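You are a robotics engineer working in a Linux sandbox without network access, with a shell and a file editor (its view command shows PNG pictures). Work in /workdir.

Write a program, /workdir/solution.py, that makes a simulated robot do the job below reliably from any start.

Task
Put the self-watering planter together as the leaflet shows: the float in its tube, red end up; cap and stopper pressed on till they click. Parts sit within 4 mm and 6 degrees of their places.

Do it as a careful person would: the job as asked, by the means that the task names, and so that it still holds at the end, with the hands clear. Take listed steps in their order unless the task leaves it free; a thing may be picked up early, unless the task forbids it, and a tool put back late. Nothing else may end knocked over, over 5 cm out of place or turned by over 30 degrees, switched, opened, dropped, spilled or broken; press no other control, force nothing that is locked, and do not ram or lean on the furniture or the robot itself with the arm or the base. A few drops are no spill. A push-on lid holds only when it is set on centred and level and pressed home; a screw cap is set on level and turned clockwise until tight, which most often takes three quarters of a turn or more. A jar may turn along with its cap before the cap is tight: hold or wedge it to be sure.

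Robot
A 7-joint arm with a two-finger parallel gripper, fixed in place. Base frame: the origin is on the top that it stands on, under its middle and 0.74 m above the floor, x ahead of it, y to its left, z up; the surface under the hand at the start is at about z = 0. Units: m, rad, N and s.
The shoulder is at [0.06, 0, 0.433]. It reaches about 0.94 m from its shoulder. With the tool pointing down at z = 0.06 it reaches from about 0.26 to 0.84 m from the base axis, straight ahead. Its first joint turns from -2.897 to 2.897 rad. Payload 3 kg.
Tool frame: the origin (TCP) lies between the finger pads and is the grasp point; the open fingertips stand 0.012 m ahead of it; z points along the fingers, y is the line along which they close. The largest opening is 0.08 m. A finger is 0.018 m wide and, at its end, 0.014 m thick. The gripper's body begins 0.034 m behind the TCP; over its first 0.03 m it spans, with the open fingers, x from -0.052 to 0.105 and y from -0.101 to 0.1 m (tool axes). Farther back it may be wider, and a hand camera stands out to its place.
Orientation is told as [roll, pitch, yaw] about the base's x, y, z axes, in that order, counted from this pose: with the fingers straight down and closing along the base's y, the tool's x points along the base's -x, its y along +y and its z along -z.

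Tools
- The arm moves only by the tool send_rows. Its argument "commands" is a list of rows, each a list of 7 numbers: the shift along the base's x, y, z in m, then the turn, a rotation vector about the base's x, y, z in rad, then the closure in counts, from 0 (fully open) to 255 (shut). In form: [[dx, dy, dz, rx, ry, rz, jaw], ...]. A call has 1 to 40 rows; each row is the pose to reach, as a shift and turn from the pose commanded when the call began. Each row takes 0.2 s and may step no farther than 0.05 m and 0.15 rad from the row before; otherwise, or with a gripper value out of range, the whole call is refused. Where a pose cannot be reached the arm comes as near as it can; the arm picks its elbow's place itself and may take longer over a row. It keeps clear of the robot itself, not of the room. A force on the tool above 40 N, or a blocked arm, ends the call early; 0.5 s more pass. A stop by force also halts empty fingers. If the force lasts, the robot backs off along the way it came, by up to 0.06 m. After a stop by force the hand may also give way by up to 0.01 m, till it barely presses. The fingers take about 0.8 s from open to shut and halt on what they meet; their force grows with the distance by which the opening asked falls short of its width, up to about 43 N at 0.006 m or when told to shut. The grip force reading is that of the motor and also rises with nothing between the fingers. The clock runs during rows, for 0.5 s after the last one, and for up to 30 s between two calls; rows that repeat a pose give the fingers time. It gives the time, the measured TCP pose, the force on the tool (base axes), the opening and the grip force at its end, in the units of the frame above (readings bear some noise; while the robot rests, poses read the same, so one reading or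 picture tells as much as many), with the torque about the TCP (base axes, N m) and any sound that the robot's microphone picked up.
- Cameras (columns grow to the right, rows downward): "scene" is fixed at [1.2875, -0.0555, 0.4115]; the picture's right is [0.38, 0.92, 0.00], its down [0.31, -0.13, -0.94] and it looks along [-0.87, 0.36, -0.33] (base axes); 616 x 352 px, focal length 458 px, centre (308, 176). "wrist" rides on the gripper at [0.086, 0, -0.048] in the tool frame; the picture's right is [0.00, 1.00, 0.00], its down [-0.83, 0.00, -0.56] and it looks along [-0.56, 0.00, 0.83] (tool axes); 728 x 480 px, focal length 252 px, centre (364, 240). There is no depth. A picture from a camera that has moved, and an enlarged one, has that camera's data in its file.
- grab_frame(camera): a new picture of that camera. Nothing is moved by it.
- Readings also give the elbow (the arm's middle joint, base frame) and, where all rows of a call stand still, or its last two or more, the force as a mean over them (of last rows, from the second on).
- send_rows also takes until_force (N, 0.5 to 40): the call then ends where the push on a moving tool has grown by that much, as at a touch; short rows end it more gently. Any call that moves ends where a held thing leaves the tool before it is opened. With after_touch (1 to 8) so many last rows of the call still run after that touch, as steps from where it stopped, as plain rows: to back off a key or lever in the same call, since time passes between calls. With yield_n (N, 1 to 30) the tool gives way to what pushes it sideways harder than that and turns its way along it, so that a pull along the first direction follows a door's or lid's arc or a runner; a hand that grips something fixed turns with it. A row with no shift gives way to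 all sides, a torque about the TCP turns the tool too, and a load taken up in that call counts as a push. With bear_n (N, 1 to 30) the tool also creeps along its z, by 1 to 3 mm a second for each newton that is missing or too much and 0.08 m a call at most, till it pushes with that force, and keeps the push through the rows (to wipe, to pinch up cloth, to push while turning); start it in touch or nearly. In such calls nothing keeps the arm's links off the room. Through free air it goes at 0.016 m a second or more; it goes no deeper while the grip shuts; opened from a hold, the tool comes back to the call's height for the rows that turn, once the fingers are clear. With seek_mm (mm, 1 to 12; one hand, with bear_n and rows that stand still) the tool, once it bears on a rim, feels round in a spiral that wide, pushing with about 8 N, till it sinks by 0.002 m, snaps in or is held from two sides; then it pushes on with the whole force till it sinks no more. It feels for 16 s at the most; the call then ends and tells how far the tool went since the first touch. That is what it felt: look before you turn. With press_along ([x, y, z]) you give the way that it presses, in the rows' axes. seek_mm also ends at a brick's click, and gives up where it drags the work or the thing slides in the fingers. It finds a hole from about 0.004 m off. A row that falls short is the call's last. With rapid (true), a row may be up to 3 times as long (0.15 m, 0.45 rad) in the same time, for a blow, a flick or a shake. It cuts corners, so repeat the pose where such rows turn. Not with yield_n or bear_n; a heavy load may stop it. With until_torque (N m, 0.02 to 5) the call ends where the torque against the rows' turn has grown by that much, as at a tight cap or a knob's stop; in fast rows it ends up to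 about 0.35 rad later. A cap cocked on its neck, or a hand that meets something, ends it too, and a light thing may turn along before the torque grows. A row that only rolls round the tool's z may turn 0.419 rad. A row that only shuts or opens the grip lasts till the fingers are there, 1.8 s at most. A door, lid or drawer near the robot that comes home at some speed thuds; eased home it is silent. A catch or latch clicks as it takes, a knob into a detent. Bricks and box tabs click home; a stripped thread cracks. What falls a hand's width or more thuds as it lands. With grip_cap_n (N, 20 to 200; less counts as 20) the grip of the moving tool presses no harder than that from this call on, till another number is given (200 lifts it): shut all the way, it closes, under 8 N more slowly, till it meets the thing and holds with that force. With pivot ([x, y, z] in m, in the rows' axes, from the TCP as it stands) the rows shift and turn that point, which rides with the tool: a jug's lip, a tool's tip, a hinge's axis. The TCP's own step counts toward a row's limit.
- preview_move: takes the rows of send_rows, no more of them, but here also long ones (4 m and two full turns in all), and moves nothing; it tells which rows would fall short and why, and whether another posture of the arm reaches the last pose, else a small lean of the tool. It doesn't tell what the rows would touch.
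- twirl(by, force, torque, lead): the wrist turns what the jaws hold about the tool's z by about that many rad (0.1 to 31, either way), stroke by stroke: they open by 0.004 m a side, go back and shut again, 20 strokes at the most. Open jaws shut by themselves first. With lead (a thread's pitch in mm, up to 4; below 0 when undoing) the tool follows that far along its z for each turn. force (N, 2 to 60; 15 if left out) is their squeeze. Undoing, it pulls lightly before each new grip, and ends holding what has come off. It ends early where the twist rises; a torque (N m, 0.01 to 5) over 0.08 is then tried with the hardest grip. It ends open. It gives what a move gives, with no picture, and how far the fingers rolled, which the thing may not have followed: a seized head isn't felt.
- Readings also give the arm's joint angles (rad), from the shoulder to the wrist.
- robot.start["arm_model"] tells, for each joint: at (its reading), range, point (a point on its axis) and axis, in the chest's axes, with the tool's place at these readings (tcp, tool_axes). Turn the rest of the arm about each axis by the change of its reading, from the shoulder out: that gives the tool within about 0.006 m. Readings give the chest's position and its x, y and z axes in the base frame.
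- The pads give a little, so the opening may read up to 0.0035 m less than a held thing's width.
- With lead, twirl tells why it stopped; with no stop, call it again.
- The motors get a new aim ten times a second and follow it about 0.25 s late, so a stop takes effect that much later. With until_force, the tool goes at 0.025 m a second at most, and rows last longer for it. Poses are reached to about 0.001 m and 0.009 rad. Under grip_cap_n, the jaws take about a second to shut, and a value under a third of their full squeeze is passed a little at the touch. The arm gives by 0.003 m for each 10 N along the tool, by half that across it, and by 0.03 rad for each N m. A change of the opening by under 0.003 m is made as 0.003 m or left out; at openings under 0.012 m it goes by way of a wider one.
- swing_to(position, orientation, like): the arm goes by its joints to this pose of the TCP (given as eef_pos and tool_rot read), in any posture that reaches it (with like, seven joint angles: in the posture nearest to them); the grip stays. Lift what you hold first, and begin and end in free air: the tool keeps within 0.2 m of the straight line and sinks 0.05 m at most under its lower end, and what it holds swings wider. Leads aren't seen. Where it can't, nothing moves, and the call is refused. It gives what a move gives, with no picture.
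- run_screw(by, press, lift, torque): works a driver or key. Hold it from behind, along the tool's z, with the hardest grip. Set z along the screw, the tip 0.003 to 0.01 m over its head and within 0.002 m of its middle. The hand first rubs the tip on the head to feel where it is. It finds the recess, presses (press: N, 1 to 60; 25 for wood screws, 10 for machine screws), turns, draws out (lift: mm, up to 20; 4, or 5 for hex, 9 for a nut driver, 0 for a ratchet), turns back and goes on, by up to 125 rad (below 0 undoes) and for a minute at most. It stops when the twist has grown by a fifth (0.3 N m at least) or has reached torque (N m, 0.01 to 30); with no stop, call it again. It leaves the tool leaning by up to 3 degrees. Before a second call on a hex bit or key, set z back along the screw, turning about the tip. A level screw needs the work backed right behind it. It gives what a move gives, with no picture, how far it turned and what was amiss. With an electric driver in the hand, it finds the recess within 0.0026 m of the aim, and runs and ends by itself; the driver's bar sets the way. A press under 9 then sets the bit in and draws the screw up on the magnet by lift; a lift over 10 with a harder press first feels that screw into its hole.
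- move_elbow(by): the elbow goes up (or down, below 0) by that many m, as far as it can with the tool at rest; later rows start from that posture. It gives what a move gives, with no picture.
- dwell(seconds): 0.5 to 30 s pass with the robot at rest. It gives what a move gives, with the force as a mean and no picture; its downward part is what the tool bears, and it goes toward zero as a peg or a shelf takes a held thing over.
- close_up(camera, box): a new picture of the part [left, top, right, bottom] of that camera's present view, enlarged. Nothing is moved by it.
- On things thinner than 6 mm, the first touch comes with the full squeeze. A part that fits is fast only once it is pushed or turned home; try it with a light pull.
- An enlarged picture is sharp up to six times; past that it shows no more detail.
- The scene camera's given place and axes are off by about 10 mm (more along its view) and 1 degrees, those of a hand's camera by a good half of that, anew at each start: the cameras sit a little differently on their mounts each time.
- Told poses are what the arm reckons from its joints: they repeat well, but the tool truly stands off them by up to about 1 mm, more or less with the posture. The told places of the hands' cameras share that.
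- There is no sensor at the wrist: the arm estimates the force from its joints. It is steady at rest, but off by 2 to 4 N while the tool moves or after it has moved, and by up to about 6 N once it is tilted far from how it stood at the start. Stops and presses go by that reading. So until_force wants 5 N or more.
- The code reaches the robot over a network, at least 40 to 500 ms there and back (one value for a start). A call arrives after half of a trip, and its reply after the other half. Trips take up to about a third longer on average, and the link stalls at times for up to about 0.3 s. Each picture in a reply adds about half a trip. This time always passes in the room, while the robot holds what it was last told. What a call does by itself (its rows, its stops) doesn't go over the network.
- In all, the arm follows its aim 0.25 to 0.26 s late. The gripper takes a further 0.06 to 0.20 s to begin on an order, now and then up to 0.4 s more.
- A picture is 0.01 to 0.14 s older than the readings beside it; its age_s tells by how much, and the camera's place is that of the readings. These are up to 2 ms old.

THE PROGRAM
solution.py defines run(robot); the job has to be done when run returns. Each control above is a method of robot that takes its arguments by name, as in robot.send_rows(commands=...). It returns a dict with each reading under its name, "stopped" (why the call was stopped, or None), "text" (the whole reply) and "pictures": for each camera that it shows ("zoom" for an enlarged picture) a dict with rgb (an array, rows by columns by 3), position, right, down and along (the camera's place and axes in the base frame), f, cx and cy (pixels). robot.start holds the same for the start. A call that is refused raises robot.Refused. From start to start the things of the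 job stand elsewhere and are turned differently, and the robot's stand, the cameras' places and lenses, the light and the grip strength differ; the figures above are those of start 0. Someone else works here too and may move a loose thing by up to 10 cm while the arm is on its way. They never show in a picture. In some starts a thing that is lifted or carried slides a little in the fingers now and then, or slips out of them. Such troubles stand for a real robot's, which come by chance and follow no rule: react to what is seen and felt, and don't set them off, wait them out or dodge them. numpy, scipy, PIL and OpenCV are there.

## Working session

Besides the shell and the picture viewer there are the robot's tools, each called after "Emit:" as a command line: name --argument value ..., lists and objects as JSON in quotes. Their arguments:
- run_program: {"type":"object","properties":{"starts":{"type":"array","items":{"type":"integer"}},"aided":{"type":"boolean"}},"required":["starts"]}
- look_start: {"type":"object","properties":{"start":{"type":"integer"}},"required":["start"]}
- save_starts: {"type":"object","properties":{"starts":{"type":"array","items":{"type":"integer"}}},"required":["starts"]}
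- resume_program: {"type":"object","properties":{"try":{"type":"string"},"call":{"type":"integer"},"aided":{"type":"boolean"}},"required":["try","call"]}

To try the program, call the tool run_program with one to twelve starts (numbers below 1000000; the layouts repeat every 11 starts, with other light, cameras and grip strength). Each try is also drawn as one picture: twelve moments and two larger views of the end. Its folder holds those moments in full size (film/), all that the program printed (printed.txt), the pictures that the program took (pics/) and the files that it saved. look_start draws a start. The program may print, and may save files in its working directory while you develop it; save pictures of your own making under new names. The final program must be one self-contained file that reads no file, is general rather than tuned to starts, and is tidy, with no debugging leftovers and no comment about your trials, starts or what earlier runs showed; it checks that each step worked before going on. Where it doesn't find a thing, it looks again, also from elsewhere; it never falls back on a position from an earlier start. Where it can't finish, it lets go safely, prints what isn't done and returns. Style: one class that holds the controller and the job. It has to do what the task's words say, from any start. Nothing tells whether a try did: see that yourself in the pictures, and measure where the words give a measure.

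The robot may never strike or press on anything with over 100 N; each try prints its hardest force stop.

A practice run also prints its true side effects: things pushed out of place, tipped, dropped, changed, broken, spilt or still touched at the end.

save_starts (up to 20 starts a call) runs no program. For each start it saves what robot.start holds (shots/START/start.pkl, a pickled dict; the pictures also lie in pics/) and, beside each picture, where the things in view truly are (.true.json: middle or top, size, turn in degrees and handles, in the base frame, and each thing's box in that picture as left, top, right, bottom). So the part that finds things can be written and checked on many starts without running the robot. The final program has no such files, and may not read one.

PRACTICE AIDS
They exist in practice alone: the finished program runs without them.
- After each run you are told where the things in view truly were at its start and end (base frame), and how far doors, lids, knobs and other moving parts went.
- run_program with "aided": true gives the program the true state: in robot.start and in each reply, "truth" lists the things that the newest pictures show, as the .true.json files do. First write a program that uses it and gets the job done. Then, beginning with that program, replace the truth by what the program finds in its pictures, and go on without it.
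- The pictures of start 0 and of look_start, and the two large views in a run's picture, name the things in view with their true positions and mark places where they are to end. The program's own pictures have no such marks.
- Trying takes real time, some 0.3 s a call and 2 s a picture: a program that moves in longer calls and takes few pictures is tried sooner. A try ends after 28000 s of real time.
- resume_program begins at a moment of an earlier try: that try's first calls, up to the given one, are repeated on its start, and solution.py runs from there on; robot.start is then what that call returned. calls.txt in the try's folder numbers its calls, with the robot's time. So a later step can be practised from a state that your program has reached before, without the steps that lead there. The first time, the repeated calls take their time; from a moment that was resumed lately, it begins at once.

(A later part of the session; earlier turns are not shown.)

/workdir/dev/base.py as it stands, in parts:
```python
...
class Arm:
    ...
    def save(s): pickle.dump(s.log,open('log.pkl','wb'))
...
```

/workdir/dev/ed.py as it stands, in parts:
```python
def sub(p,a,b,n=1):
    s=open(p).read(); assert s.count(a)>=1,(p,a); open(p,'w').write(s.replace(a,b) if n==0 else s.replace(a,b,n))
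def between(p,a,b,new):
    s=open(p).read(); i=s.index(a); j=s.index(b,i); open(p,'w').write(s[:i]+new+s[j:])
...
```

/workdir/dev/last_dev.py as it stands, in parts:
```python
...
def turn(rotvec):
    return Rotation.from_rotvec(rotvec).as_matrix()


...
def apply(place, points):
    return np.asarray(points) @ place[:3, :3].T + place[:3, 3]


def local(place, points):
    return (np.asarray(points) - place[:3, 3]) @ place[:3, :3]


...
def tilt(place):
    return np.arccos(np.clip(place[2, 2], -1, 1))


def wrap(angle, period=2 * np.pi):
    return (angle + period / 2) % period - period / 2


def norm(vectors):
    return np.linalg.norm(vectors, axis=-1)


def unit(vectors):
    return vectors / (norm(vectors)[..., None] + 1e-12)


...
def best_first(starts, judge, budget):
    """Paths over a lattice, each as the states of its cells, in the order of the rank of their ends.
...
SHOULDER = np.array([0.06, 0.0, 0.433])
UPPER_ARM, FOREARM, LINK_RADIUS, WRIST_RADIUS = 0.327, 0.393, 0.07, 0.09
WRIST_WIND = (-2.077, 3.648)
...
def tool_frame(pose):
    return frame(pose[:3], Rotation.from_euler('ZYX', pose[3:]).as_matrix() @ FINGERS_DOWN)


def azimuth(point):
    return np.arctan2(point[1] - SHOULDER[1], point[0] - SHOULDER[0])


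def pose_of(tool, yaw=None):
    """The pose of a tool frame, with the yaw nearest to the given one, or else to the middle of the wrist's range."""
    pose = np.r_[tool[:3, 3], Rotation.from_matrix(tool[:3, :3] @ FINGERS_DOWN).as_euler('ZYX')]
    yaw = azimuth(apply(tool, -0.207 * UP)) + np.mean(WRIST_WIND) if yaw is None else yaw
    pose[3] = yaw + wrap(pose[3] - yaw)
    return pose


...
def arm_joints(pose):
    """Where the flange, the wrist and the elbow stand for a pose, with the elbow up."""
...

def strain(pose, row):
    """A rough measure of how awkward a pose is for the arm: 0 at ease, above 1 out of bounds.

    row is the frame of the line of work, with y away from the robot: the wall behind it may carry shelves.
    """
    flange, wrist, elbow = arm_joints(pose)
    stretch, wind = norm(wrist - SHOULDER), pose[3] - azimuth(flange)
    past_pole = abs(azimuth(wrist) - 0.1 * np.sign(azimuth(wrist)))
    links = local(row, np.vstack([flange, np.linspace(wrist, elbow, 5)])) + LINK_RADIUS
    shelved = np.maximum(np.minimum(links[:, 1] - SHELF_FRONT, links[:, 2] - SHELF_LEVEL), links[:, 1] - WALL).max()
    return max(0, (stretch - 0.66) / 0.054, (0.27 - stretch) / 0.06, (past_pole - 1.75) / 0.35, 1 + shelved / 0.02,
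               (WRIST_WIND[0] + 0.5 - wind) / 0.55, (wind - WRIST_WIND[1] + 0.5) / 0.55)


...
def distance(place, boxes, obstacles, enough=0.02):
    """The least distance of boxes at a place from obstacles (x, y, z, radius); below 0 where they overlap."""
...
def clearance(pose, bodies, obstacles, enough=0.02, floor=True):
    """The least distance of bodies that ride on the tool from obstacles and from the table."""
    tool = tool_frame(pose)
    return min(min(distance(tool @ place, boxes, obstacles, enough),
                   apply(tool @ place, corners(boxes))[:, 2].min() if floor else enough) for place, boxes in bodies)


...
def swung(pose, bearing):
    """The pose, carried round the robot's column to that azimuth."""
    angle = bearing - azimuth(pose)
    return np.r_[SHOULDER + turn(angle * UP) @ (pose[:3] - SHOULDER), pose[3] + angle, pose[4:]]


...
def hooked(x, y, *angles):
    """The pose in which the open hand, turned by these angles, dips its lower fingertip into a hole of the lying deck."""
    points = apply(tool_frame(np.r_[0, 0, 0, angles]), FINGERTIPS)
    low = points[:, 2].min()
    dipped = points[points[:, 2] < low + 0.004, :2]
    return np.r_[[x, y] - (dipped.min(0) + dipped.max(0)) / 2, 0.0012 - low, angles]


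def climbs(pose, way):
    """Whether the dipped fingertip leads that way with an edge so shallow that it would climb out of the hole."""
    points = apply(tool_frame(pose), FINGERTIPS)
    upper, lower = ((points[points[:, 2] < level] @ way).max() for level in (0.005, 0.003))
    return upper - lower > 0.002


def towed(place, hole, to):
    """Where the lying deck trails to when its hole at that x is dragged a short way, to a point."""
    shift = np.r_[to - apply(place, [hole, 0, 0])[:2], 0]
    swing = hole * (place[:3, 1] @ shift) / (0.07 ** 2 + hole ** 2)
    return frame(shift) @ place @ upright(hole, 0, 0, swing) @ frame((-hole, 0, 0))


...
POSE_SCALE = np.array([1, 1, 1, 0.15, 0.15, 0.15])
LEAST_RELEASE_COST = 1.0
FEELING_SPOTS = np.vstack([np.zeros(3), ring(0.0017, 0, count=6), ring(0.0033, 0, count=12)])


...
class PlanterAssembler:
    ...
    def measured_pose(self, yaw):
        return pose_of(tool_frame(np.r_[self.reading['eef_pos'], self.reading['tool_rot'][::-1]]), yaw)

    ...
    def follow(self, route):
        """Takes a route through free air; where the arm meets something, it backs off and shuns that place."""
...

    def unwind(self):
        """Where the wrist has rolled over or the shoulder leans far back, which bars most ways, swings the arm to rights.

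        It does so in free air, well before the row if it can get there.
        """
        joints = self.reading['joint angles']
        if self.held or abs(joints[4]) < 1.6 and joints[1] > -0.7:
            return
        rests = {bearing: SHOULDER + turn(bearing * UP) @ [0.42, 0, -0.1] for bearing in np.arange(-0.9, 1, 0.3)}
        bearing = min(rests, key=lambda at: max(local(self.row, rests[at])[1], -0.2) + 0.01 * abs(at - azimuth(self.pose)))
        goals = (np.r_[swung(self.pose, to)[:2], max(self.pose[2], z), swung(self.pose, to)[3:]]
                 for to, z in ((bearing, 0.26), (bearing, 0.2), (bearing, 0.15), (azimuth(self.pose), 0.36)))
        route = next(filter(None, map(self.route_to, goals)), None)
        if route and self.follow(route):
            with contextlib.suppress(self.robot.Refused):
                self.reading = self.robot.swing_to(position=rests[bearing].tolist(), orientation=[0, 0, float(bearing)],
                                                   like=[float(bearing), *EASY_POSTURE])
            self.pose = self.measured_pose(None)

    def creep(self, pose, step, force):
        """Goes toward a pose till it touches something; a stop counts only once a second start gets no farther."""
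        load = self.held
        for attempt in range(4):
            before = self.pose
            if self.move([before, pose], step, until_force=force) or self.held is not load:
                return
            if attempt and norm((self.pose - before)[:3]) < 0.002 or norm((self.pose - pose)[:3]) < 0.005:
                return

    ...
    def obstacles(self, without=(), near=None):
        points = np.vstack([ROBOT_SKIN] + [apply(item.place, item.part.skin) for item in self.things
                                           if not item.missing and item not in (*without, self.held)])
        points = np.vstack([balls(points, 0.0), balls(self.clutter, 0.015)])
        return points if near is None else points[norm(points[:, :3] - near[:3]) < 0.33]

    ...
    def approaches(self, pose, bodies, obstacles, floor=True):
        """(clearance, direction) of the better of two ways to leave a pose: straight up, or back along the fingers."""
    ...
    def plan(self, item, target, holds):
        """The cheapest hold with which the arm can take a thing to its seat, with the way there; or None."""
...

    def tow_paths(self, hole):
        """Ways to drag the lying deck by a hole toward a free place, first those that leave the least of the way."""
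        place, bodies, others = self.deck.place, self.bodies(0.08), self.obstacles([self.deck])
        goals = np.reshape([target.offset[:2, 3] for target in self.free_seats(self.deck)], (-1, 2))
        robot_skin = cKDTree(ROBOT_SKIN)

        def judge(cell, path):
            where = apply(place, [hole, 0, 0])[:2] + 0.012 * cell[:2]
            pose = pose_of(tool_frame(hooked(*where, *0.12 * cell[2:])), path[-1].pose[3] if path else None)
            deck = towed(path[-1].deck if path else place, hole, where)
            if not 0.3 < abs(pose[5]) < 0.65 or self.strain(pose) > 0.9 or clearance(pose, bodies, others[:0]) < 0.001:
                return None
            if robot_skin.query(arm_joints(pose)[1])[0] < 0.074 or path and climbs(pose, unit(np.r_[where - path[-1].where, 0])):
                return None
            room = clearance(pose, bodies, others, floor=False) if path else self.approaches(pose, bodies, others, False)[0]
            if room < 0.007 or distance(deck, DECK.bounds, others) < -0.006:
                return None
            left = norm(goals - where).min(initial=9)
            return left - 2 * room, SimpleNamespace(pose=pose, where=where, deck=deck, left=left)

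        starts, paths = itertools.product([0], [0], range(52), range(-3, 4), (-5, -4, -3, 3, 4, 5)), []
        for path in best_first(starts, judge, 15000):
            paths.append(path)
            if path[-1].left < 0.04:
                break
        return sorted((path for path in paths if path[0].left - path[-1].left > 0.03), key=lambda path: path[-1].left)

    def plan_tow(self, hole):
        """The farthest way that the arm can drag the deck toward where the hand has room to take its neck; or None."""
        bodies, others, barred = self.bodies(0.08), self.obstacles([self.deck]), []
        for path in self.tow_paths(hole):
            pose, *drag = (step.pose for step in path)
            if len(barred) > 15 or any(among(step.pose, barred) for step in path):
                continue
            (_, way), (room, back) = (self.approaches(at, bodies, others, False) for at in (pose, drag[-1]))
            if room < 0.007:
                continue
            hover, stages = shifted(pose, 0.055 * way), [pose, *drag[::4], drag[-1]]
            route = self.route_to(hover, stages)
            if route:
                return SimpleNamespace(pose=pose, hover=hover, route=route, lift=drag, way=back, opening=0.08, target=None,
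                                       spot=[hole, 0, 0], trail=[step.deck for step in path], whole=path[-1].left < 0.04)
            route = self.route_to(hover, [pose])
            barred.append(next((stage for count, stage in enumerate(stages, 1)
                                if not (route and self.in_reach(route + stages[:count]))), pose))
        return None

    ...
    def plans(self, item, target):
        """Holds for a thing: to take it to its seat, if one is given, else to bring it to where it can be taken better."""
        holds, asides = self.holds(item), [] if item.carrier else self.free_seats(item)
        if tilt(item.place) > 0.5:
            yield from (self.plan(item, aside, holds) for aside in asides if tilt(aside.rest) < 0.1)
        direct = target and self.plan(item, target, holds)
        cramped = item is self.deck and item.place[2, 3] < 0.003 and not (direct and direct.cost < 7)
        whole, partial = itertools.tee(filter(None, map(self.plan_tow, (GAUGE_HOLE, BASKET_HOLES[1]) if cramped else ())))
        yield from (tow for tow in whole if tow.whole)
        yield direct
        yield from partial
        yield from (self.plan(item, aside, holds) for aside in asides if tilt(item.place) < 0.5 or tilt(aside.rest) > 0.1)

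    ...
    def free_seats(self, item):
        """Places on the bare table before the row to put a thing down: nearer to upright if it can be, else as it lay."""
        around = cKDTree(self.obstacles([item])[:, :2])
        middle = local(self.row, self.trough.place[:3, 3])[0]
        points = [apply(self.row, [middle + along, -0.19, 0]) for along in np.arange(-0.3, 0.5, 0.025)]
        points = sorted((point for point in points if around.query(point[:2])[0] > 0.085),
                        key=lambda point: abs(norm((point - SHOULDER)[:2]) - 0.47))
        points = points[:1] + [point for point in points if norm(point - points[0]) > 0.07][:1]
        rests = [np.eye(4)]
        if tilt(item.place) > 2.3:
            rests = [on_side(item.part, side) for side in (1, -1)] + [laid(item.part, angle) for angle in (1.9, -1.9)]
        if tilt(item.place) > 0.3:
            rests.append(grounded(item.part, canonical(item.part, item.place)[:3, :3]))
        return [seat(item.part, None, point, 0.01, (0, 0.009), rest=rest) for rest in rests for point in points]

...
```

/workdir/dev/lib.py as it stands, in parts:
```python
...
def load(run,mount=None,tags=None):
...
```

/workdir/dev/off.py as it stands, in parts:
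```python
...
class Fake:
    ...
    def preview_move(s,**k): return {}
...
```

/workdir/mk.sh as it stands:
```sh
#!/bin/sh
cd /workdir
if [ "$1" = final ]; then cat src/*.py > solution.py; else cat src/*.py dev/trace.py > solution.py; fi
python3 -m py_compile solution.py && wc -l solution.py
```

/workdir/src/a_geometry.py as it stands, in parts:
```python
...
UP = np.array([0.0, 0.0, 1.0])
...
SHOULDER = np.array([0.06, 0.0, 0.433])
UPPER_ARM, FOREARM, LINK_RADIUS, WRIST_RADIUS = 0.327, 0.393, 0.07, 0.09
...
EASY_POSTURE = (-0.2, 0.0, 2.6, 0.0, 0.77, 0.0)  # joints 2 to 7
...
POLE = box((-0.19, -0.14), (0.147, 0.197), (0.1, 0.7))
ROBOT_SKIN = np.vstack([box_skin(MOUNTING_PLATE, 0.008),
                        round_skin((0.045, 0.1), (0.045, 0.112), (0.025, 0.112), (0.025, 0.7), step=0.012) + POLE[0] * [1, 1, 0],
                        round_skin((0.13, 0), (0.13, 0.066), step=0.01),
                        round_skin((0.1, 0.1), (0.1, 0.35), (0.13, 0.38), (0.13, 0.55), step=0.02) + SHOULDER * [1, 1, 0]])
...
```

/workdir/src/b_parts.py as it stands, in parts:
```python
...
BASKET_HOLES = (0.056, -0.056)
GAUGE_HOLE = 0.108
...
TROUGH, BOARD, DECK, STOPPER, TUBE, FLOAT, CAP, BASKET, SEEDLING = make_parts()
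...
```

```bash
cd /workdir; cat > solution.py <<'E'
import numpy as np
def show(tag,r): print(tag,r.get('eef_pos'),r.get('tool_rot'),'q',np.round(r.get('joint angles'),2),'elbow',r.get('elbow'),r.get('stopped'),r.get('wrist_force'))
def run(robot):
    p=np.array(robot.start['eef_pos']); S=np.array([0.06,0,0])
    for z in (0.3,0.36,0.44,0.52):
        for R in (0.45,0.58,0.68):
            rows=[[0,0,z-p[2],0,0,0,0]]
            for a in np.arange(2.1,0.7,-0.2):
                q=S+[R*np.cos(a),R*np.sin(a),z]; rows.append([*map(float,q-p),0,0,0,0])
            print(z,R,str(robot.preview_move(commands=rows).get('would fall short'))[:100])
    def sw(pos,ori,like=None):
        try:
            r=robot.swing_to(position=pos,orientation=ori,**({'like':like} if like else {})); show('swing',r); return True
        except robot.Refused as e: print('REF',pos,ori,like,e)
    L=[0.9,-0.2,0,2.6,0,0.77,0]
    (sw([0.06,0.5,0.36],[0,0,1.57],[1.57,0,0,2.2,0,0.9,0]) or sw([-0.1,0.5,0.36],[0,0,1.57],[1.8,0,0,2.2,0,0.9,0]) or sw([0.32,0.33,0.45],[0,0,0.9],L) or sw([0.32,0.33,0.333],[0,0,0.0],L) or sw([0.32,0.33,0.333],[0,0,0.9]))
E
```

```text
(no output)
```

Emit:
run_program --starts '[52]' --aided true

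```text
start 52: the program ran to its end; ended at 2 s after 17 calls; force stops 0; side effects: none; picture: runs/041_start52/film.png
truly, at the start (base frame, m): planter trough middle [0.016, 0.448, 0.035], turned 28.0 degrees; planter deck middle [-0.226, 0.197, 0.012], turned 66.0 degrees; gauge tube middle [0.219, 0.552, 0.061], turned 45.0 degrees; gauge float middle [0.262, 0.594, 0.053], turned 45.0 degrees; net basket middle [0.155, 0.601, 0.032], turned 45.0 degrees; seedling plug middle [0.254, 0.7, 0.056], turned 45.0 degrees; net basket middle [0.206, 0.652, 0.032], turned 45.0 degrees; seedling plug middle [0.299, 0.745, 0.056], turned 45.0 degrees; filler stopper middle [0.353, 0.686, 0.021], turned 45.0 degrees; gauge cap middle [0.307, 0.64, 0.016], turned 45.0 degrees; planter leaflet middle [-0.358, 0.409, 0.133], turned 52.0 degrees; yellow t-shirt middle [-0.058, 0.66, 0.032], its own corners (two of the hem, then the upper outer ends) [[0.001, 0.608, 0.001], [-0.056, 0.652, 0.001], [-0.024, 0.765, 0.001], [-0.074, 0.567, 0.001]], the middle of its top edge [-0.102, 0.735, 0.005], 20% lying open
truly, at the end (base frame, m): planter trough middle [0.016, 0.448, 0.035], turned 28.0 degrees; planter deck middle [-0.226, 0.197, 0.012], turned 66.0 degrees; gauge tube middle [0.219, 0.552, 0.061], turned 45.0 degrees; gauge float middle [0.262, 0.594, 0.053], turned 45.0 degrees; net basket middle [0.155, 0.601, 0.032], turned 45.0 degrees; seedling plug middle [0.254, 0.7, 0.056], turned 45.0 degrees; net basket middle [0.206, 0.652, 0.032], turned 45.0 degrees; seedling plug middle [0.299, 0.745, 0.056], turned 45.0 degrees; filler stopper middle [0.353, 0.686, 0.021], turned 45.0 degrees; gauge cap middle [0.307, 0.64, 0.016], turned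 45.0 degrees; planter leaflet middle [-0.358, 0.409, 0.133], turned 52.0 degrees; yellow t-shirt middle [-0.058, 0.66, 0.032], its own corners (two of the hem, then the upper outer ends) [[0.001, 0.608, 0.001], [-0.056, 0.652, 0.001], [-0.024, 0.765, 0.001], [-0.074, 0.567, 0.001]], the middle of its top edge [-0.102, 0.735, 0.005], 20% lying open
0.3 0.45 row 4, 5, 6, 7, 8 (row 4: the arm would meet the robot's body; short by 0.079 m and 0.0 rad; another
0.3 0.58 row 4, 5, 6, 7, 8 (row 4: the arm would meet the robot's body; short by 0.057 m and 0.0 rad; another
0.3 0.68 row 3, 4, 5, 6, 7, 8 (row 3: the arm would meet the robot's body; short by 0.123 m and 0.0 rad; anot
0.36 0.45 row 4, 5, 6, 7, 8 (row 4: the arm would meet the robot's body; short by 0.079 m and 0.0 rad; another
0.36 0.58 row 4, 5, 6, 7, 8 (row 4: the arm would meet the robot's body; short by 0.068 m and 0.0 rad; another
0.36 0.68 row 2, 3, 4, 5, 6, 7, 8 (row 2: the arm would meet the robot's body; short by 0.011 m and 0.0 rad; a
0.44 0.45 row 4, 5, 6, 7, 8 (row 4: the arm would meet the robot's body; short by 0.088 m and 0.0 rad; another
0.44 0.58 row 4, 5, 6, 7, 8 (row 4: the arm would meet the robot's body; short by 0.097 m and 0.0 rad; another
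0.44 0.68 row 2, 3, 4, 5, 6, 7, 8 (row 2: the arm would meet the robot's body; short by 0.022 m and 0.0 rad; a
0.52 0.45 row 3, 4, 5, 6, 7, 8 (row 3: the arm would meet the robot's body; short by 0.021 m and 0.0 rad; anot
0.52 0.58 row 3, 4, 5, 6, 7, 8 (row 3: the arm would meet the robot's body; short by 0.019 m and 0.0 rad; anot
0.52 0.68 row 2, 3, 4, 5, 6, 7, 8 (row 2: the arm would meet the robot's body; short by 0.059 m and 0.0 rad; a
REF [0.06, 0.5, 0.36] [0, 0, 1.57] [1.57, 0, 0, 2.2, 0, 0.9, 0] it found no way there; nothing moved
REF [-0.1, 0.5, 0.36] [0, 0, 1.57] [1.8, 0, 0, 2.2, 0, 0.9, 0] it found no way there; nothing moved
REF [0.32, 0.33, 0.45] [0, 0, 0.9] [0.9, -0.2, 0, 2.6, 0, 0.77, 0] it found no way there; nothing moved
REF [0.32, 0.33, 0.333] [0, 0, 0.0] [0.9, -0.2, 0, 2.6, 0, 0.77, 0] it found no way there; nothing moved
REF [0.32, 0.33, 0.333] [0, 0, 0.9] None it found no way there; nothing moved
```

```bash
cd /workdir; python3 - <<'E'
import pickle,glob,numpy as np
for s in sorted(int(p.split('/')[1]) for p in glob.glob('shots/*/start.pkl')):
    S=pickle.load(open(f'shots/{s}/start.pkl','rb'))
    print(s,s%11,np.round(S['eef_pos'],2),np.round(S['joint angles'],1),np.round(S['elbow'],2))
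E
python3 - <<'E'
from PIL import Image
import glob
ims=[Image.open(f'/workdir/shots/{s}/pics/000_scene.png') for s in (52,63,0,1)]
W=Image.new('RGB',(1232,704))
for i,a in enumerate(ims): W.paste(a,(616*(i%2),352*(i//2)))
W.save('/workdir/v/a.png')
E
```

```text
0 0 [0.48 0.02 0.26] [ 0.1 -0.1 -0.   2.6 -0.   0.6  0. ] [0.13 0.   0.75]
1 1 [0.45 0.1  0.3 ] [ 0.2 -0.2  0.   2.7  0.   0.7  0.3] [0.08 0.01 0.76]
2 2 [ 0.54 -0.04  0.35] [ 0.4 -0.1 -0.4  2.4 -0.1  0.8 -0. ] [ 0.12 -0.02  0.76]
3 3 [ 0.44 -0.02  0.33] [-0.  -0.3 -0.   2.7 -0.   0.7 -0.1] [0.03 0.   0.76]
4 4 [0.46 0.32 0.34] [0.7 0.  0.  2.3 0.  0.8 0.7] [0.13 0.06 0.75]
5 5 [0.48 0.13 0.34] [ 0.2 -0.2  0.   2.5  0.   0.8  0.3] [0.08 0.01 0.76]
6 6 [0.52 0.08 0.33] [ 0.1 -0.1  0.   2.5  0.   0.8  0.2] [0.11 0.01 0.76]
7 7 [0.49 0.1  0.3 ] [ 0.2 -0.1  0.   2.6  0.   0.7  0.2] [0.11 0.01 0.76]
8 8 [0.48 0.3  0.28] [0.6 0.1 0.  2.4 0.  0.7 0.6] [0.16 0.07 0.74]
9 9 [ 0.49 -0.01  0.29] [ 0.2 -0.1 -0.2  2.6 -0.   0.6  0. ] [ 0.11 -0.01  0.76]
10 10 [ 0.45 -0.17  0.3 ] [ 0.7 -0.3 -1.1  2.6 -0.4  0.7 -0.1] [ 0.06 -0.1   0.74]
11 0 [ 0.48 -0.05  0.33] [ 0.1 -0.2 -0.2  2.6 -0.1  0.8 -0.1] [ 0.07 -0.02  0.76]
12 1 [0.28 0.4  0.29] [ 1.  -0.1  0.   2.5  0.   0.7  1.1] [0.09 0.06 0.75]
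13 2 [0.49 0.06 0.26] [ 0.1 -0.   0.   2.6  0.   0.6  0.1] [0.14 0.01 0.75]
14 3 [0.51 0.04 0.31] [ 0.  -0.1  0.   2.5  0.   0.7  0.1] [0.11 0.01 0.76]
15 4 [0.48 0.06 0.33] [ 0.1 -0.2  0.   2.6  0.   0.8  0.1] [0.07 0.   0.76]
16 5 [ 0.5  -0.15  0.27] [-0.3  0.  -0.   2.5  0.   0.6 -0.3] [ 0.15 -0.03  0.75]
17 6 [0.45 0.34 0.34] [0.7 0.  0.  2.3 0.  0.8 0.7] [0.12 0.06 0.75]
18 7 [0.36 0.25 0.26] [ 0.7 -0.1  0.   2.8  0.   0.5  0.7] [0.09 0.02 0.76]
19 8 [0.26 0.41 0.33] [ 1.1 -0.1  0.1  2.5  0.   0.8  1.1] [0.08 0.04 0.76]
52 8 [-0.28  0.49  0.28] [ 0.2 -0.9  1.8  2.   1.   1.1  1.6] [-0.21  0.03  0.61]
63 8 [0.29 0.32 0.36] [ 0.9 -0.4  0.   2.7  0.   0.8  0.9] [ 0.04 -0.03  0.76]
74 8 [-0.14  0.46  0.28] [ 2.2  0.1 -0.2  2.4  0.   0.7  1.9] [0.01 0.1  0.74]
85 8 [0.49 0.27 0.28] [ 0.6  0.1  0.   2.4 -0.   0.7  0.6] [0.16 0.06 0.74]
96 8 [0.03 0.56 0.33] [ 1.8  0.1 -0.2  2.2  0.   0.8  1.6] [0.04 0.13 0.73]
107 8 [0.02 0.44 0.33] [ 0.9 -0.2  0.8  2.5  0.2  0.8  1.5] [0.01 0.03 0.75]
118 8 [0.32 0.37 0.34] [ 0.9 -0.2  0.1  2.5  0.   0.8  1. ] [0.08 0.03 0.76]
129 8 [0.12 0.53 0.35] [1.5 0.1 0.  2.2 0.  0.9 1.5] [0.07 0.1  0.74]
140 8 [0.14 0.5  0.32] [1.4 0.  0.  2.4 0.  0.8 1.4] [0.08 0.09 0.75]
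151 8 [0.15 0.37 0.36] [ 1.3 -0.4  0.   2.7  0.   0.9  1.3] [ 0.04 -0.05  0.76]
162 8 [0.3  0.36 0.36] [ 1.  -0.3  0.   2.6  0.   0.8  1. ] [0.06 0.   0.76]
173 8 [0.22 0.38 0.32] [ 1.1 -0.2  0.   2.7  0.   0.7  1.2] [0.06 0.01 0.76]
184 8 [0.35 0.35 0.36] [ 0.8 -0.2  0.1  2.5  0.   0.8  0.9] [0.07 0.02 0.76]
195 8 [-0.03  0.55  0.29] [ 2.2  0.2 -0.5  2.2  0.2  0.7  1.6] [0.   0.14 0.72]
```

View /workdir/v/a.png

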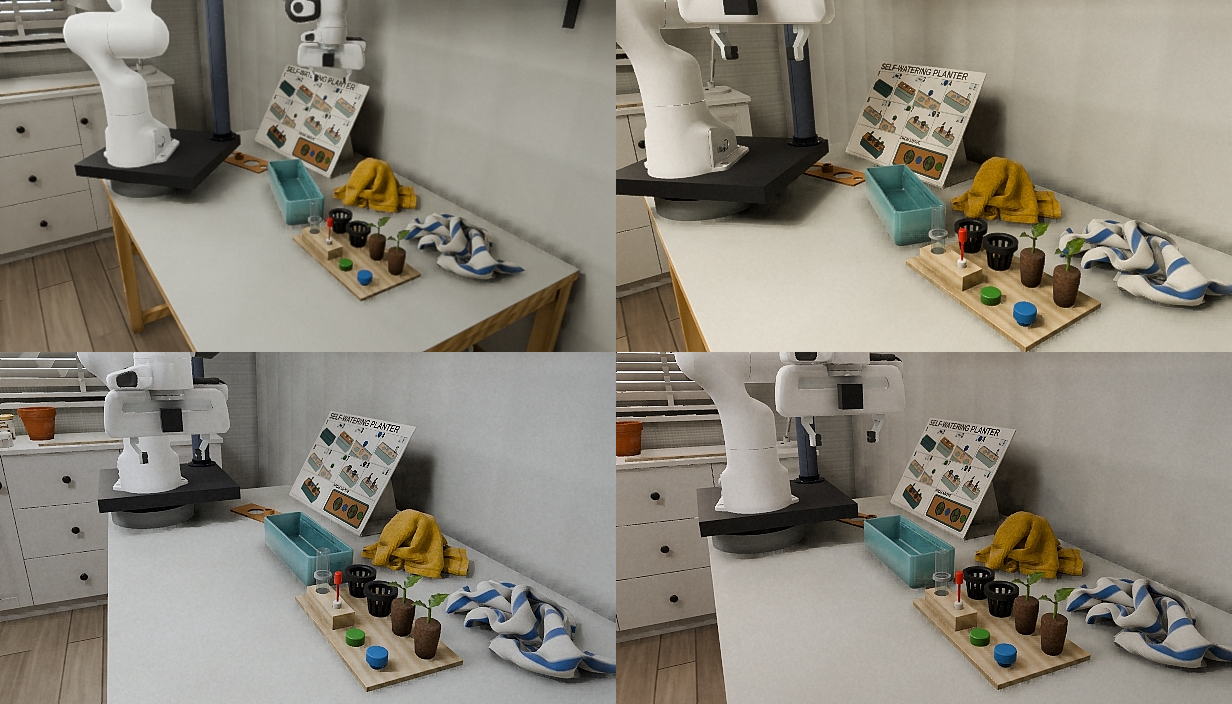

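```bash
cd /workdir; cat > solution.py <<'E'
import numpy as np
def show(tag,r): print(tag,r.get('eef_pos'),r.get('tool_rot'),'q',np.round(r.get('joint angles'),2),'elbow',r.get('elbow'),r.get('stopped'),r.get('wrist_force'))
def run(robot):
    R={'r':robot.start}; S=np.array([0.06,0,0])
    def go(q,yaw=0):
        p=np.array(R['r']['eef_pos']); d=np.array(q)-p; n=int(max(np.linalg.norm(d)/0.04,abs(yaw)/0.12))+1
        rows=[[*map(float,d*k/n),0,0,yaw*k/n,0] for k in range(1,n+1)]
        f=robot.preview_move(commands=rows).get('would fall short')
        if f: print('short',q,f[:150]); return False
        R['r']=robot.send_rows(commands=rows); show('go',R['r']); return True
    def sw(pos,ori,like=None):
        try:
            R['r']=robot.swing_to(position=pos,orientation=ori,**({'like':like} if like else {})); show('swing',R['r']); return True
        except robot.Refused as e: print('REF',pos,ori,like,e)
    E=[-0.2,0,2.6,0,0.77,0]
    def rest(b,z=0.4): return sw([0.06+0.42*np.cos(b),0.42*np.sin(b),z],[0,0,b],[b,*E])
    go([-0.277,0.487,0.38])
    for a in (2.5,2.8,3.1,3.5,3.9,4.3):
        if not go(S+[0.45*np.cos(a),0.45*np.sin(a),0.38],0.35): break
        if rest(0.9) or rest(0.0) or rest(-0.9) or rest(-1.6): break
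E
```

```text
(no output)
```

Emit:
run_program --starts '[52]' --aided true

```text
start 52: the program ran to its end; ended at 7 s after 21 calls; force stops 2, the hardest at 40 N; side effects: none; picture: runs/042_start52/film.png
truly, at the start (base frame, m): planter trough middle [0.016, 0.448, 0.035], turned 28.0 degrees; planter deck middle [-0.226, 0.197, 0.012], turned 66.0 degrees; gauge tube middle [0.219, 0.552, 0.061], turned 45.0 degrees; gauge float middle [0.262, 0.594, 0.053], turned 45.0 degrees; net basket middle [0.155, 0.601, 0.032], turned 45.0 degrees; seedling plug middle [0.254, 0.7, 0.056], turned 45.0 degrees; net basket middle [0.206, 0.652, 0.032], turned 45.0 degrees; seedling plug middle [0.299, 0.745, 0.056], turned 45.0 degrees; filler stopper middle [0.353, 0.686, 0.021], turned 45.0 degrees; gauge cap middle [0.307, 0.64, 0.016], turned 45.0 degrees; planter leaflet middle [-0.358, 0.409, 0.133], turned 52.0 degrees; yellow t-shirt middle [-0.058, 0.66, 0.032], its own corners (two of the hem, then the upper outer ends) [[0.001, 0.608, 0.001], [-0.056, 0.652, 0.001], [-0.024, 0.765, 0.001], [-0.074, 0.567, 0.001]], the middle of its top edge [-0.102, 0.735, 0.005], 20% lying open
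truly, at the end (base frame, m): planter trough middle [0.016, 0.448, 0.035], turned 28.0 degrees; planter deck middle [-0.226, 0.197, 0.012], turned 66.0 degrees; gauge tube middle [0.219, 0.552, 0.061], turned 45.0 degrees; gauge float middle [0.262, 0.594, 0.053], turned 45.0 degrees; net basket middle [0.155, 0.601, 0.032], turned 45.0 degrees; seedling plug middle [0.254, 0.7, 0.056], turned 45.0 degrees; net basket middle [0.206, 0.652, 0.032], turned 45.0 degrees; seedling plug middle [0.299, 0.745, 0.056], turned 45.0 degrees; filler stopper middle [0.353, 0.686, 0.021], turned 45.0 degrees; gauge cap middle [0.307, 0.64, 0.016], turned 45.0 degrees; planter leaflet middle [-0.358, 0.409, 0.133], turned 52.0 degrees; yellow t-shirt middle [-0.058, 0.66, 0.032], its own corners (two of the hem, then the upper outer ends) [[0.001, 0.608, 0.001], [-0.056, 0.652, 0.001], [-0.024, 0.765, 0.001], [-0.074, 0.567, 0.001]], the middle of its top edge [-0.102, 0.735, 0.005], 20% lying open
18667367904), np.float64(0.32899730204354305), 0.4] [0, 0, 0.9] [0.9, -0.2, 0, 2.6, 0, 0.77, 0] it found no way there; nothing moved
REF [np.float64(0.48), np.float64(0.0), 0.4] [0, 0, 0.0] [0.0, -0.2, 0, 2.6, 0, 0.77, 0] it found no way there; nothing moved
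REF [np.float64(0.32107618667367904), np.float64(-0.32899730204354305), 0.4] [0, 0, -0.9] [-0.9, -0.2, 0, 2.6, 0, 0.77, 0] it found no way there; nothing moved
REF [np.float64(0.047736200633458695), np.float64(-0.41982091327743215), 0.4] [0, 0, -1.6] [-1.6, -0.2, 0, 2.6, 0, 0.77, 0] it found no way there; nothing moved
go [-0.2793, 0.4228, 0.3312] [-0.009, -0.005, 0.087] q [ 0.46 -0.79  1.63  2.13  0.89  1.15  1.56] elbow [-0.1822, -0.028, 0.651] stopped in row 2: the force on the tool passed its limit at 40 N (the readings are from after the stop); the commanded pose is now the measured one [-0.5, 0.8, -0.7]
REF [np.float64(0.32107618667367904), np.float64(0.32899730204354305), 0.4] [0, 0, 0.9] [0.9, -0.2, 0, 2.6, 0, 0.77, 0] it found no way there; nothing moved
REF [np.float64(0.48), np.float64(0.0), 0.4] [0, 0, 0.0] [0.0, -0.2, 0, 2.6, 0, 0.77, 0] it found no way there; nothing moved
REF [np.float64(0.32107618667367904), np.float64(-0.32899730204354305), 0.4] [0, 0, -0.9] [-0.9, -0.2, 0, 2.6, 0, 0.77, 0] it found no way there; nothing moved
REF [np.float64(0.047736200633458695), np.float64(-0.41982091327743215), 0.4] [0, 0, -1.6] [-1.6, -0.2, 0, 2.6, 0, 0.77, 0] it found no way there; nothing moved
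go [-0.2811, 0.4153, 0.3313] [-0.009, -0.003, 0.093] q [ 0.49 -0.79  1.62  2.15  0.89  1.15  1.56] elbow [-0.1801, -0.035, 0.652] stopped in row 2: the arm was blocked; the commanded pose is now the measured one [-0.1, -0.1, 0.1]
REF [np.float64(0.32107618667367904), np.float64(0.32899730204354305), 0.4] [0, 0, 0.9] [0.9, -0.2, 0, 2.6, 0, 0.77, 0] it found no way there; nothing moved
REF [np.float64(0.48), np.float64(0.0), 0.4] [0, 0, 0.0] [0.0, -0.2, 0, 2.6, 0, 0.77, 0] it found no way there; nothing moved
REF [np.float64(0.32107618667367904), np.float64(-0.32899730204354305), 0.4] [0, 0, -0.9] [-0.9, -0.2, 0, 2.6, 0, 0.77, 0] it found no way there; nothing moved
REF [np.float64(0.047736200633458695), np.float64(-0.41982091327743215), 0.4] [0, 0, -1.6] [-1.6, -0.2, 0, 2.6, 0, 0.77, 0] it found no way there; nothing moved
short [-0.36140551 -0.15785245  0.38      ] row 15 (row 15: joint 2, 7 at its end (1 is at the shoulder); short by 0.022 m and 0.0 rad; another posture of the arm reaches the last pose)
```

```bash
cd /workdir; grep -v REF runs/042_start52/printed.txt | cut -c1-300; ls runs/042_start52/film
```

```text
go [-0.2742, 0.4857, 0.3214] [-0.002, -0.005, 0.0] q [ 0.22 -0.85  1.75  1.97  0.92  1.18  1.59] elbow [-0.2001, 0.025, 0.629] stopped in row 3: the arm was blocked (forearm on something outside); the commanded pose is now the measured one [0.1, -0.5, 0.7]
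go [-0.2785, 0.4332, 0.3315] [0.0, -0.005, 0.08] q [ 0.43 -0.8   1.65  2.11  0.9   1.15  1.56] elbow [-0.1851, -0.0211, 0.6481] stopped in row 3: the force on the tool passed its limit at 40 N (the readings are from after the stop); the commanded pose is now the measured one [-1.0, -0.7, -1.0]
go [-0.2793, 0.4228, 0.3312] [-0.009, -0.005, 0.087] q [ 0.46 -0.79  1.63  2.13  0.89  1.15  1.56] elbow [-0.1822, -0.028, 0.651] stopped in row 2: the force on the tool passed its limit at 40 N (the readings are from after the stop); the commanded pose is now the measured one [-0.5, 0.8, -0.7]
go [-0.2811, 0.4153, 0.3313] [-0.009, -0.003, 0.093] q [ 0.49 -0.79  1.62  2.15  0.89  1.15  1.56] elbow [-0.1801, -0.035, 0.652] stopped in row 2: the arm was blocked; the commanded pose is now the measured one [-0.1, -0.1, 0.1]
short [-0.36140551 -0.15785245  0.38      ] row 15 (row 15: joint 2, 7 at its end (1 is at the shoulder); short by 0.022 m and 0.0 rad; another posture of the arm reaches the last pose)
00_0s.png
01_0s.png
02_0s.png
03_5s.png
04_5s.png
05_5s.png
06_5s.png
07_5s.png
08_5s.png
09_7s.png
10_7s.png
11_7s.png
```

View /workdir/runs/042_start52/film.png

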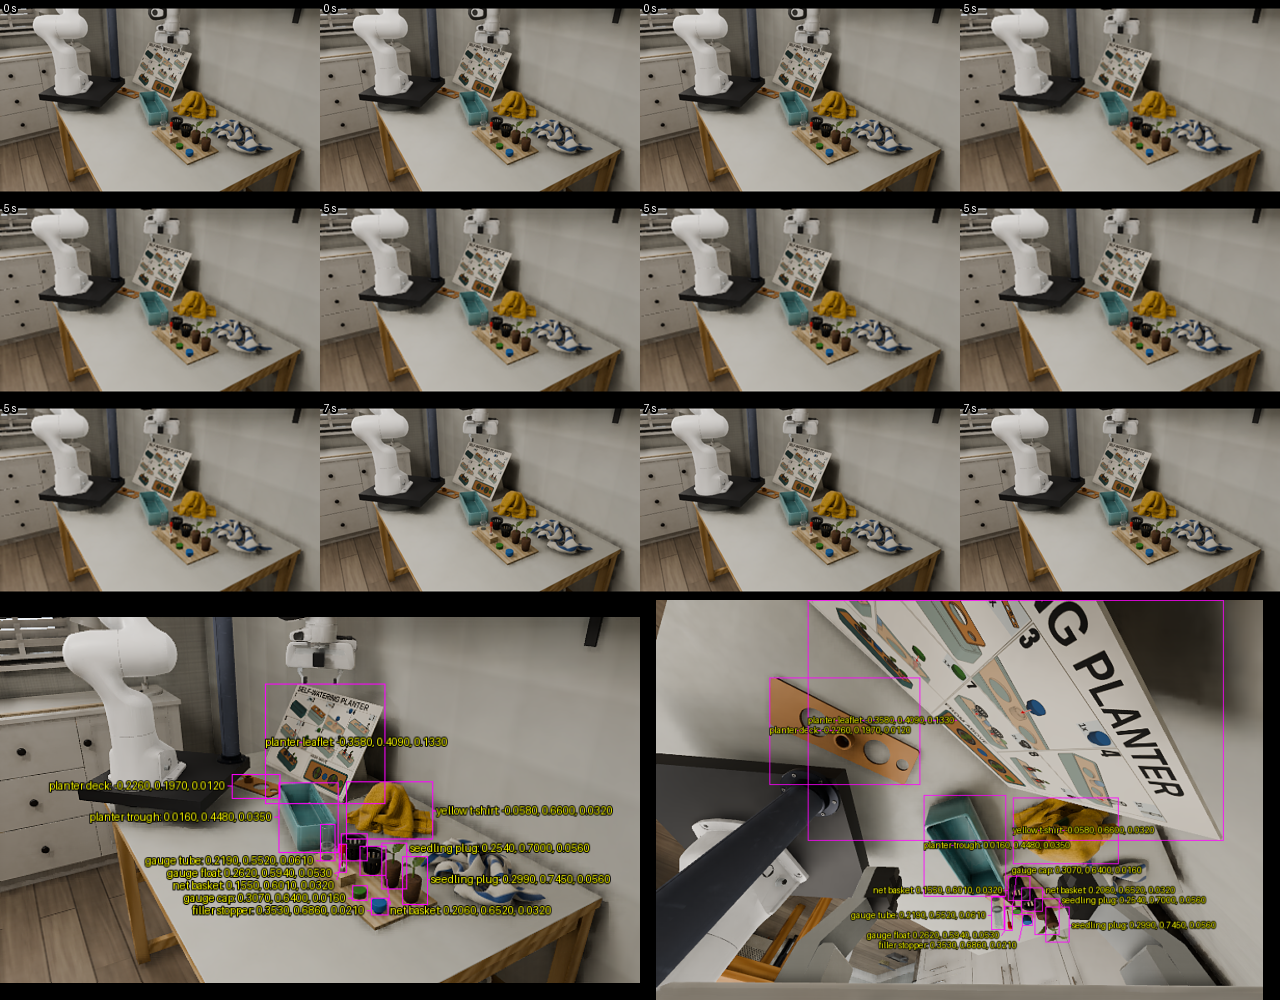

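```bash
cd /workdir; python3 - <<'E'
s=open('solution.py').read()
s=s[:s.index("    go([-0.277")]+"""    go([-0.277,0.487,0.295])
    for a in (2.5,2.8,3.1,3.5,3.9,4.3):
        if not go(S+[0.42*np.cos(a),0.42*np.sin(a),0.295],0.35): break
        if rest(0.9) or rest(0.0) or rest(-0.9) or rest(-1.6): break
"""
s=s.replace("print('REF',pos,ori,like,e)","print('REF',ori[2])")
open('solution.py','w').write(s)
E
```

```text
(no output)
```

Emit:
run_program --starts '[52]' --aided true

```text
start 52: the program ran to its end; ended at 18 s after 29 calls; force stops 0; side effects: none; picture: runs/043_start52/film.png
truly, at the start (base frame, m): planter trough middle [0.016, 0.448, 0.035], turned 28.0 degrees; planter deck middle [-0.226, 0.197, 0.012], turned 66.0 degrees; gauge tube middle [0.219, 0.552, 0.061], turned 45.0 degrees; gauge float middle [0.262, 0.594, 0.053], turned 45.0 degrees; net basket middle [0.155, 0.601, 0.032], turned 45.0 degrees; seedling plug middle [0.254, 0.7, 0.056], turned 45.0 degrees; net basket middle [0.206, 0.652, 0.032], turned 45.0 degrees; seedling plug middle [0.299, 0.745, 0.056], turned 45.0 degrees; filler stopper middle [0.353, 0.686, 0.021], turned 45.0 degrees; gauge cap middle [0.307, 0.64, 0.016], turned 45.0 degrees; planter leaflet middle [-0.358, 0.409, 0.133], turned 52.0 degrees; yellow t-shirt middle [-0.058, 0.66, 0.032], its own corners (two of the hem, then the upper outer ends) [[0.001, 0.608, 0.001], [-0.056, 0.652, 0.001], [-0.024, 0.765, 0.001], [-0.074, 0.567, 0.001]], the middle of its top edge [-0.102, 0.735, 0.005], 20% lying open
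truly, at the end (base frame, m): planter trough middle [0.016, 0.448, 0.035], turned 28.0 degrees; planter deck middle [-0.226, 0.197, 0.012], turned 66.0 degrees; gauge tube middle [0.219, 0.552, 0.061], turned 45.0 degrees; gauge float middle [0.262, 0.594, 0.053], turned 45.0 degrees; net basket middle [0.155, 0.601, 0.032], turned 45.0 degrees; seedling plug middle [0.254, 0.7, 0.056], turned 45.0 degrees; net basket middle [0.206, 0.652, 0.032], turned 45.0 degrees; seedling plug middle [0.299, 0.745, 0.056], turned 45.0 degrees; filler stopper middle [0.353, 0.686, 0.021], turned 45.0 degrees; gauge cap middle [0.307, 0.64, 0.016], turned 45.0 degrees
go [-0.2772, 0.4865, 0.2947] [0.0, 0.002, 0.002] q [ 0.19 -0.88  1.81  1.98  0.97  1.14  1.57] elbow [-0.2059, 0.03, 0.619] None [0.1, -0.6, -0.4]
go [-0.2761, 0.2517, 0.2953] [0.002, 0.0, 0.351] q [ 1.12 -0.81  1.41  2.56  0.99  1.03  1.45] elbow [-0.1091, -0.1631, 0.6601] None [-0.5, 0.2, 0.1]
REF 0.9
REF 0.0
REF -0.9
REF -1.6
go [-0.3354, 0.1401, 0.2954] [-0.002, -0.002, 0.7] q [ 1.42 -0.83  1.41  2.56  1.    1.05  1.39] elbow [-0.0551, -0.21, 0.6549] None [0.1, 0.3, -0.9]
REF 0.9
REF 0.0
REF -0.9
REF -1.6
go [-0.3601, 0.0181, 0.2946] [0.003, -0.004, 1.049] q [ 1.71 -0.86  1.42  2.56  1.02  1.06  1.33] elbow [0.0109, -0.2392, 0.65] None [0.1, -0.3, -0.7]
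REF 0.9
REF 0.0
REF -0.9
REF -1.6
go [-0.3328, -0.1474, 0.2948] [0.003, -0.002, 1.404] q [ 2.1  -0.91  1.42  2.56  1.06  1.1   1.35] elbow [0.1121, -0.25, 0.6361] None [0.7, 0.0, -0.2]
REF 0.9
REF 0.0
REF -0.9
REF -1.6
go [-0.2448, -0.2889, 0.2951] [0.004, 0.002, 1.751] q [ 2.49 -0.95  1.42  2.55  1.09  1.14  1.39] elbow [0.2091, -0.217, 0.6259] None [0.1, -0.1, -0.7]
swing [0.3216, 0.3292, 0.3997] [-0.004, 0.002, 0.901] q [ 0.89 -0.35  0.01  2.52  0.    0.96 -0.  ] elbow [0.0407, -0.0221, 0.7581] None [0.1, 1.5, 0.2]
```

```bash
cd /workdir; cp -r src src_039; cat dev/ed.py; python3 - <<'E'
exec(open('dev/ed.py').read())
sub(A,'''def strain(pose, row):''','''def wrist_bend(pose):
    """The sine of the angle by which the hand is bent inward from the forearm; near 0 the wrist rolls over."""
    _, wrist, elbow = arm_joints(pose)
    side = np.cross(UP, unit((wrist - SHOULDER) * [1, 1, 0]))
    return tool_frame(pose)[:3, 2] @ np.cross(side, turn(FOREARM_CRANK * side) @ unit(wrist - elbow))


def behind_pole(elbow, hand):
    """Whether the arm passes the pole on its far side."""
    x, y, _ = (np.array([SHOULDER, elbow, hand]) - POLE[0]).T
    return wrap(np.diff(np.arctan2(y, x))).sum() < -2


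def round_back(pose):
    """Poses that lead from beside the pole round the robot's back."""
    raised = np.r_[pose[:2], max(pose[2], 0.295), pose[3:]]
    inner = np.r_[SHOULDER[:2] + 0.42 * unit(pose[:2] - SHOULDER[:2]), raised[2:]]
    return [raised, *(swung(inner, bearing) for bearing in np.linspace(2.5, 3.9, 5))]


def strain(pose, row):''')
sub(A,'UPPER_ARM, FOREARM, LINK_RADIUS, WRIST_RADIUS = 0.327, 0.393, 0.07, 0.09','UPPER_ARM, FOREARM, FOREARM_CRANK, LINK_RADIUS, WRIST_RADIUS = 0.327, 0.393, 0.21, 0.07, 0.09')
between(D,'    def unwind(self):','    def creep(self','''    def unwind(self):
        """Where the arm is wound round its pole, leans far back or has rolled its wrist over, swings it to rights.

        It does so in free air, well before the row if it can get there.
        """
        joints, wound = self.reading['joint angles'], behind_pole(self.reading['elbow'], self.pose[:3])
        if self.held or not (wound or joints[1] < -0.7 or abs(joints[4]) > 1.6 or joints[5] < -0.3):
            return
        if wound:
            self.follow(round_back(self.pose))
        rests = {bearing: SHOULDER + turn(bearing * UP) @ [0.42, 0, -0.1] for bearing in np.arange(-0.9, 1, 0.3)}
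        bearings = sorted(rests, key=lambda at: max(local(self.row, rests[at])[1], -0.2) + 0.01 * abs(at - azimuth(self.pose)))
        goals = (np.r_[swung(self.pose, to)[:2], max(self.pose[2], z), swung(self.pose, to)[3:]]
                 for to, z in ((bearings[0], 0.26), (bearings[0], 0.2), (bearings[0], 0.15), (azimuth(self.pose), 0.3)))
        route = None if wound else next(filter(None, map(self.route_to, goals)), None)
        for bearing in bearings if route and self.follow(route) or self.pose[2] > 0.25 else ():
            with contextlib.suppress(self.robot.Refused):
                self.reading = self.robot.swing_to(position=rests[bearing].tolist(), orientation=[0, 0, float(bearing)],
                                                   like=[float(bearing), *EASY_POSTURE])
                self.pose = self.measured_pose(None)
                return

''')
between(D,'    def tow_paths(self, hole):','    def plan_tow(self','''    def tow_paths(self, hole):
        """Ways to drag the lying deck by a hole, first those that leave the most room round its neck."""
        place, bodies, others = self.deck.place, self.bodies(0.08), self.obstacles([self.deck])
        robot_skin, around = cKDTree(ROBOT_SKIN), cKDTree(others[:, :2])

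        def judge(cell, path):
            where = apply(place, [hole, 0, 0])[:2] + 0.012 * cell[:2]
            pose = pose_of(tool_frame(hooked(*where, *0.12 * cell[2:])), path[-1].pose[3] if path else None)
            deck = towed(path[-1].deck if path else place, hole, where)
            if (not 0.3 < abs(pose[5]) < 0.65 or self.strain(pose) > 0.9 or wrist_bend(pose) < 0.15
                    or clearance(pose, bodies, others[:0]) < 0.001 or robot_skin.query(arm_joints(pose)[1])[0] < 0.074
                    or path and climbs(pose, unit(np.r_[where - path[-1].where, 0]))):
                return None
            room = clearance(pose, bodies, others, floor=False) if path else self.approaches(pose, bodies, others, False)[0]
            if room < 0.007 or distance(deck, DECK.bounds, others) < -0.006:
                return None
            lack = max(FREE_ROOM - around.query(deck[:2, 3])[0], 0)
            return lack - 2 * room, SimpleNamespace(pose=pose, where=where, deck=deck, lack=lack)

        starts, paths = itertools.product([0], [0], range(52), range(-4, 6), (-5, -4, -3, 3, 4, 5)), []
        for path in best_first(starts, judge, 9000):
            paths.append(path)
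            if not path[-1].lack:
                break
        return sorted((path for path in paths if path[0].lack - path[-1].lack > 0.02), key=lambda path: path[-1].lack)

''')
sub(D,'''"""The farthest way that the arm can drag the deck toward where the hand has room to take its neck; or None."""''','''"""The best way in which the arm can drag the deck to where the hand has room to take its neck; or None."""''')
sub(D,''', whole=path[-1].left < 0.04)''',')')
between(D,"        whole, partial = itertools.tee","        yield from (self.plan(item, aside, holds) for aside in asides if tilt(item.place) < 0.5",'''        yield from map(self.plan_tow, (GAUGE_HOLE, *BASKET_HOLES) if cramped else ())
        yield direct
''')
sub(D,"around.query(point[:2])[0] > 0.085","around.query(point[:2])[0] > FREE_ROOM")
sub(D,"LEAST_RELEASE_COST = 1.0\n","LEAST_RELEASE_COST = 1.0\nFREE_ROOM = 0.085\n")
E
./mk.sh; ls runs/033_start*/state_* | awk -F/ '{print $2,$3}' | sort -k1,1 -k2.7n | awk '!s[$1]++'
```

```text
def sub(p,a,b,n=1):
    s=open(p).read(); assert s.count(a)>=1,(p,a); open(p,'w').write(s.replace(a,b) if n==0 else s.replace(a,b,n))
def between(p,a,b,new):
    s=open(p).read(); i=s.index(a); j=s.index(b,i); open(p,'w').write(s[:i]+new+s[j:])
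A,B,C,D=('/workdir/src/a_geometry.py','/workdir/src/b_parts.py','/workdir/src/c_vision.py','/workdir/src/d_job.py'); T='/workdir/dev/trace.py'
2090 solution.py
033_start25 state_121.pkl
033_start26 state_121.pkl
033_start27 state_117.pkl
033_start28 state_1125.pkl
033_start29 state_113.pkl
033_start30 state_27.pkl
033_start31 state_101.pkl
033_start32 state_115.pkl
033_start33 state_117.pkl
033_start34 state_108.pkl
033_start35 state_117.pkl
```

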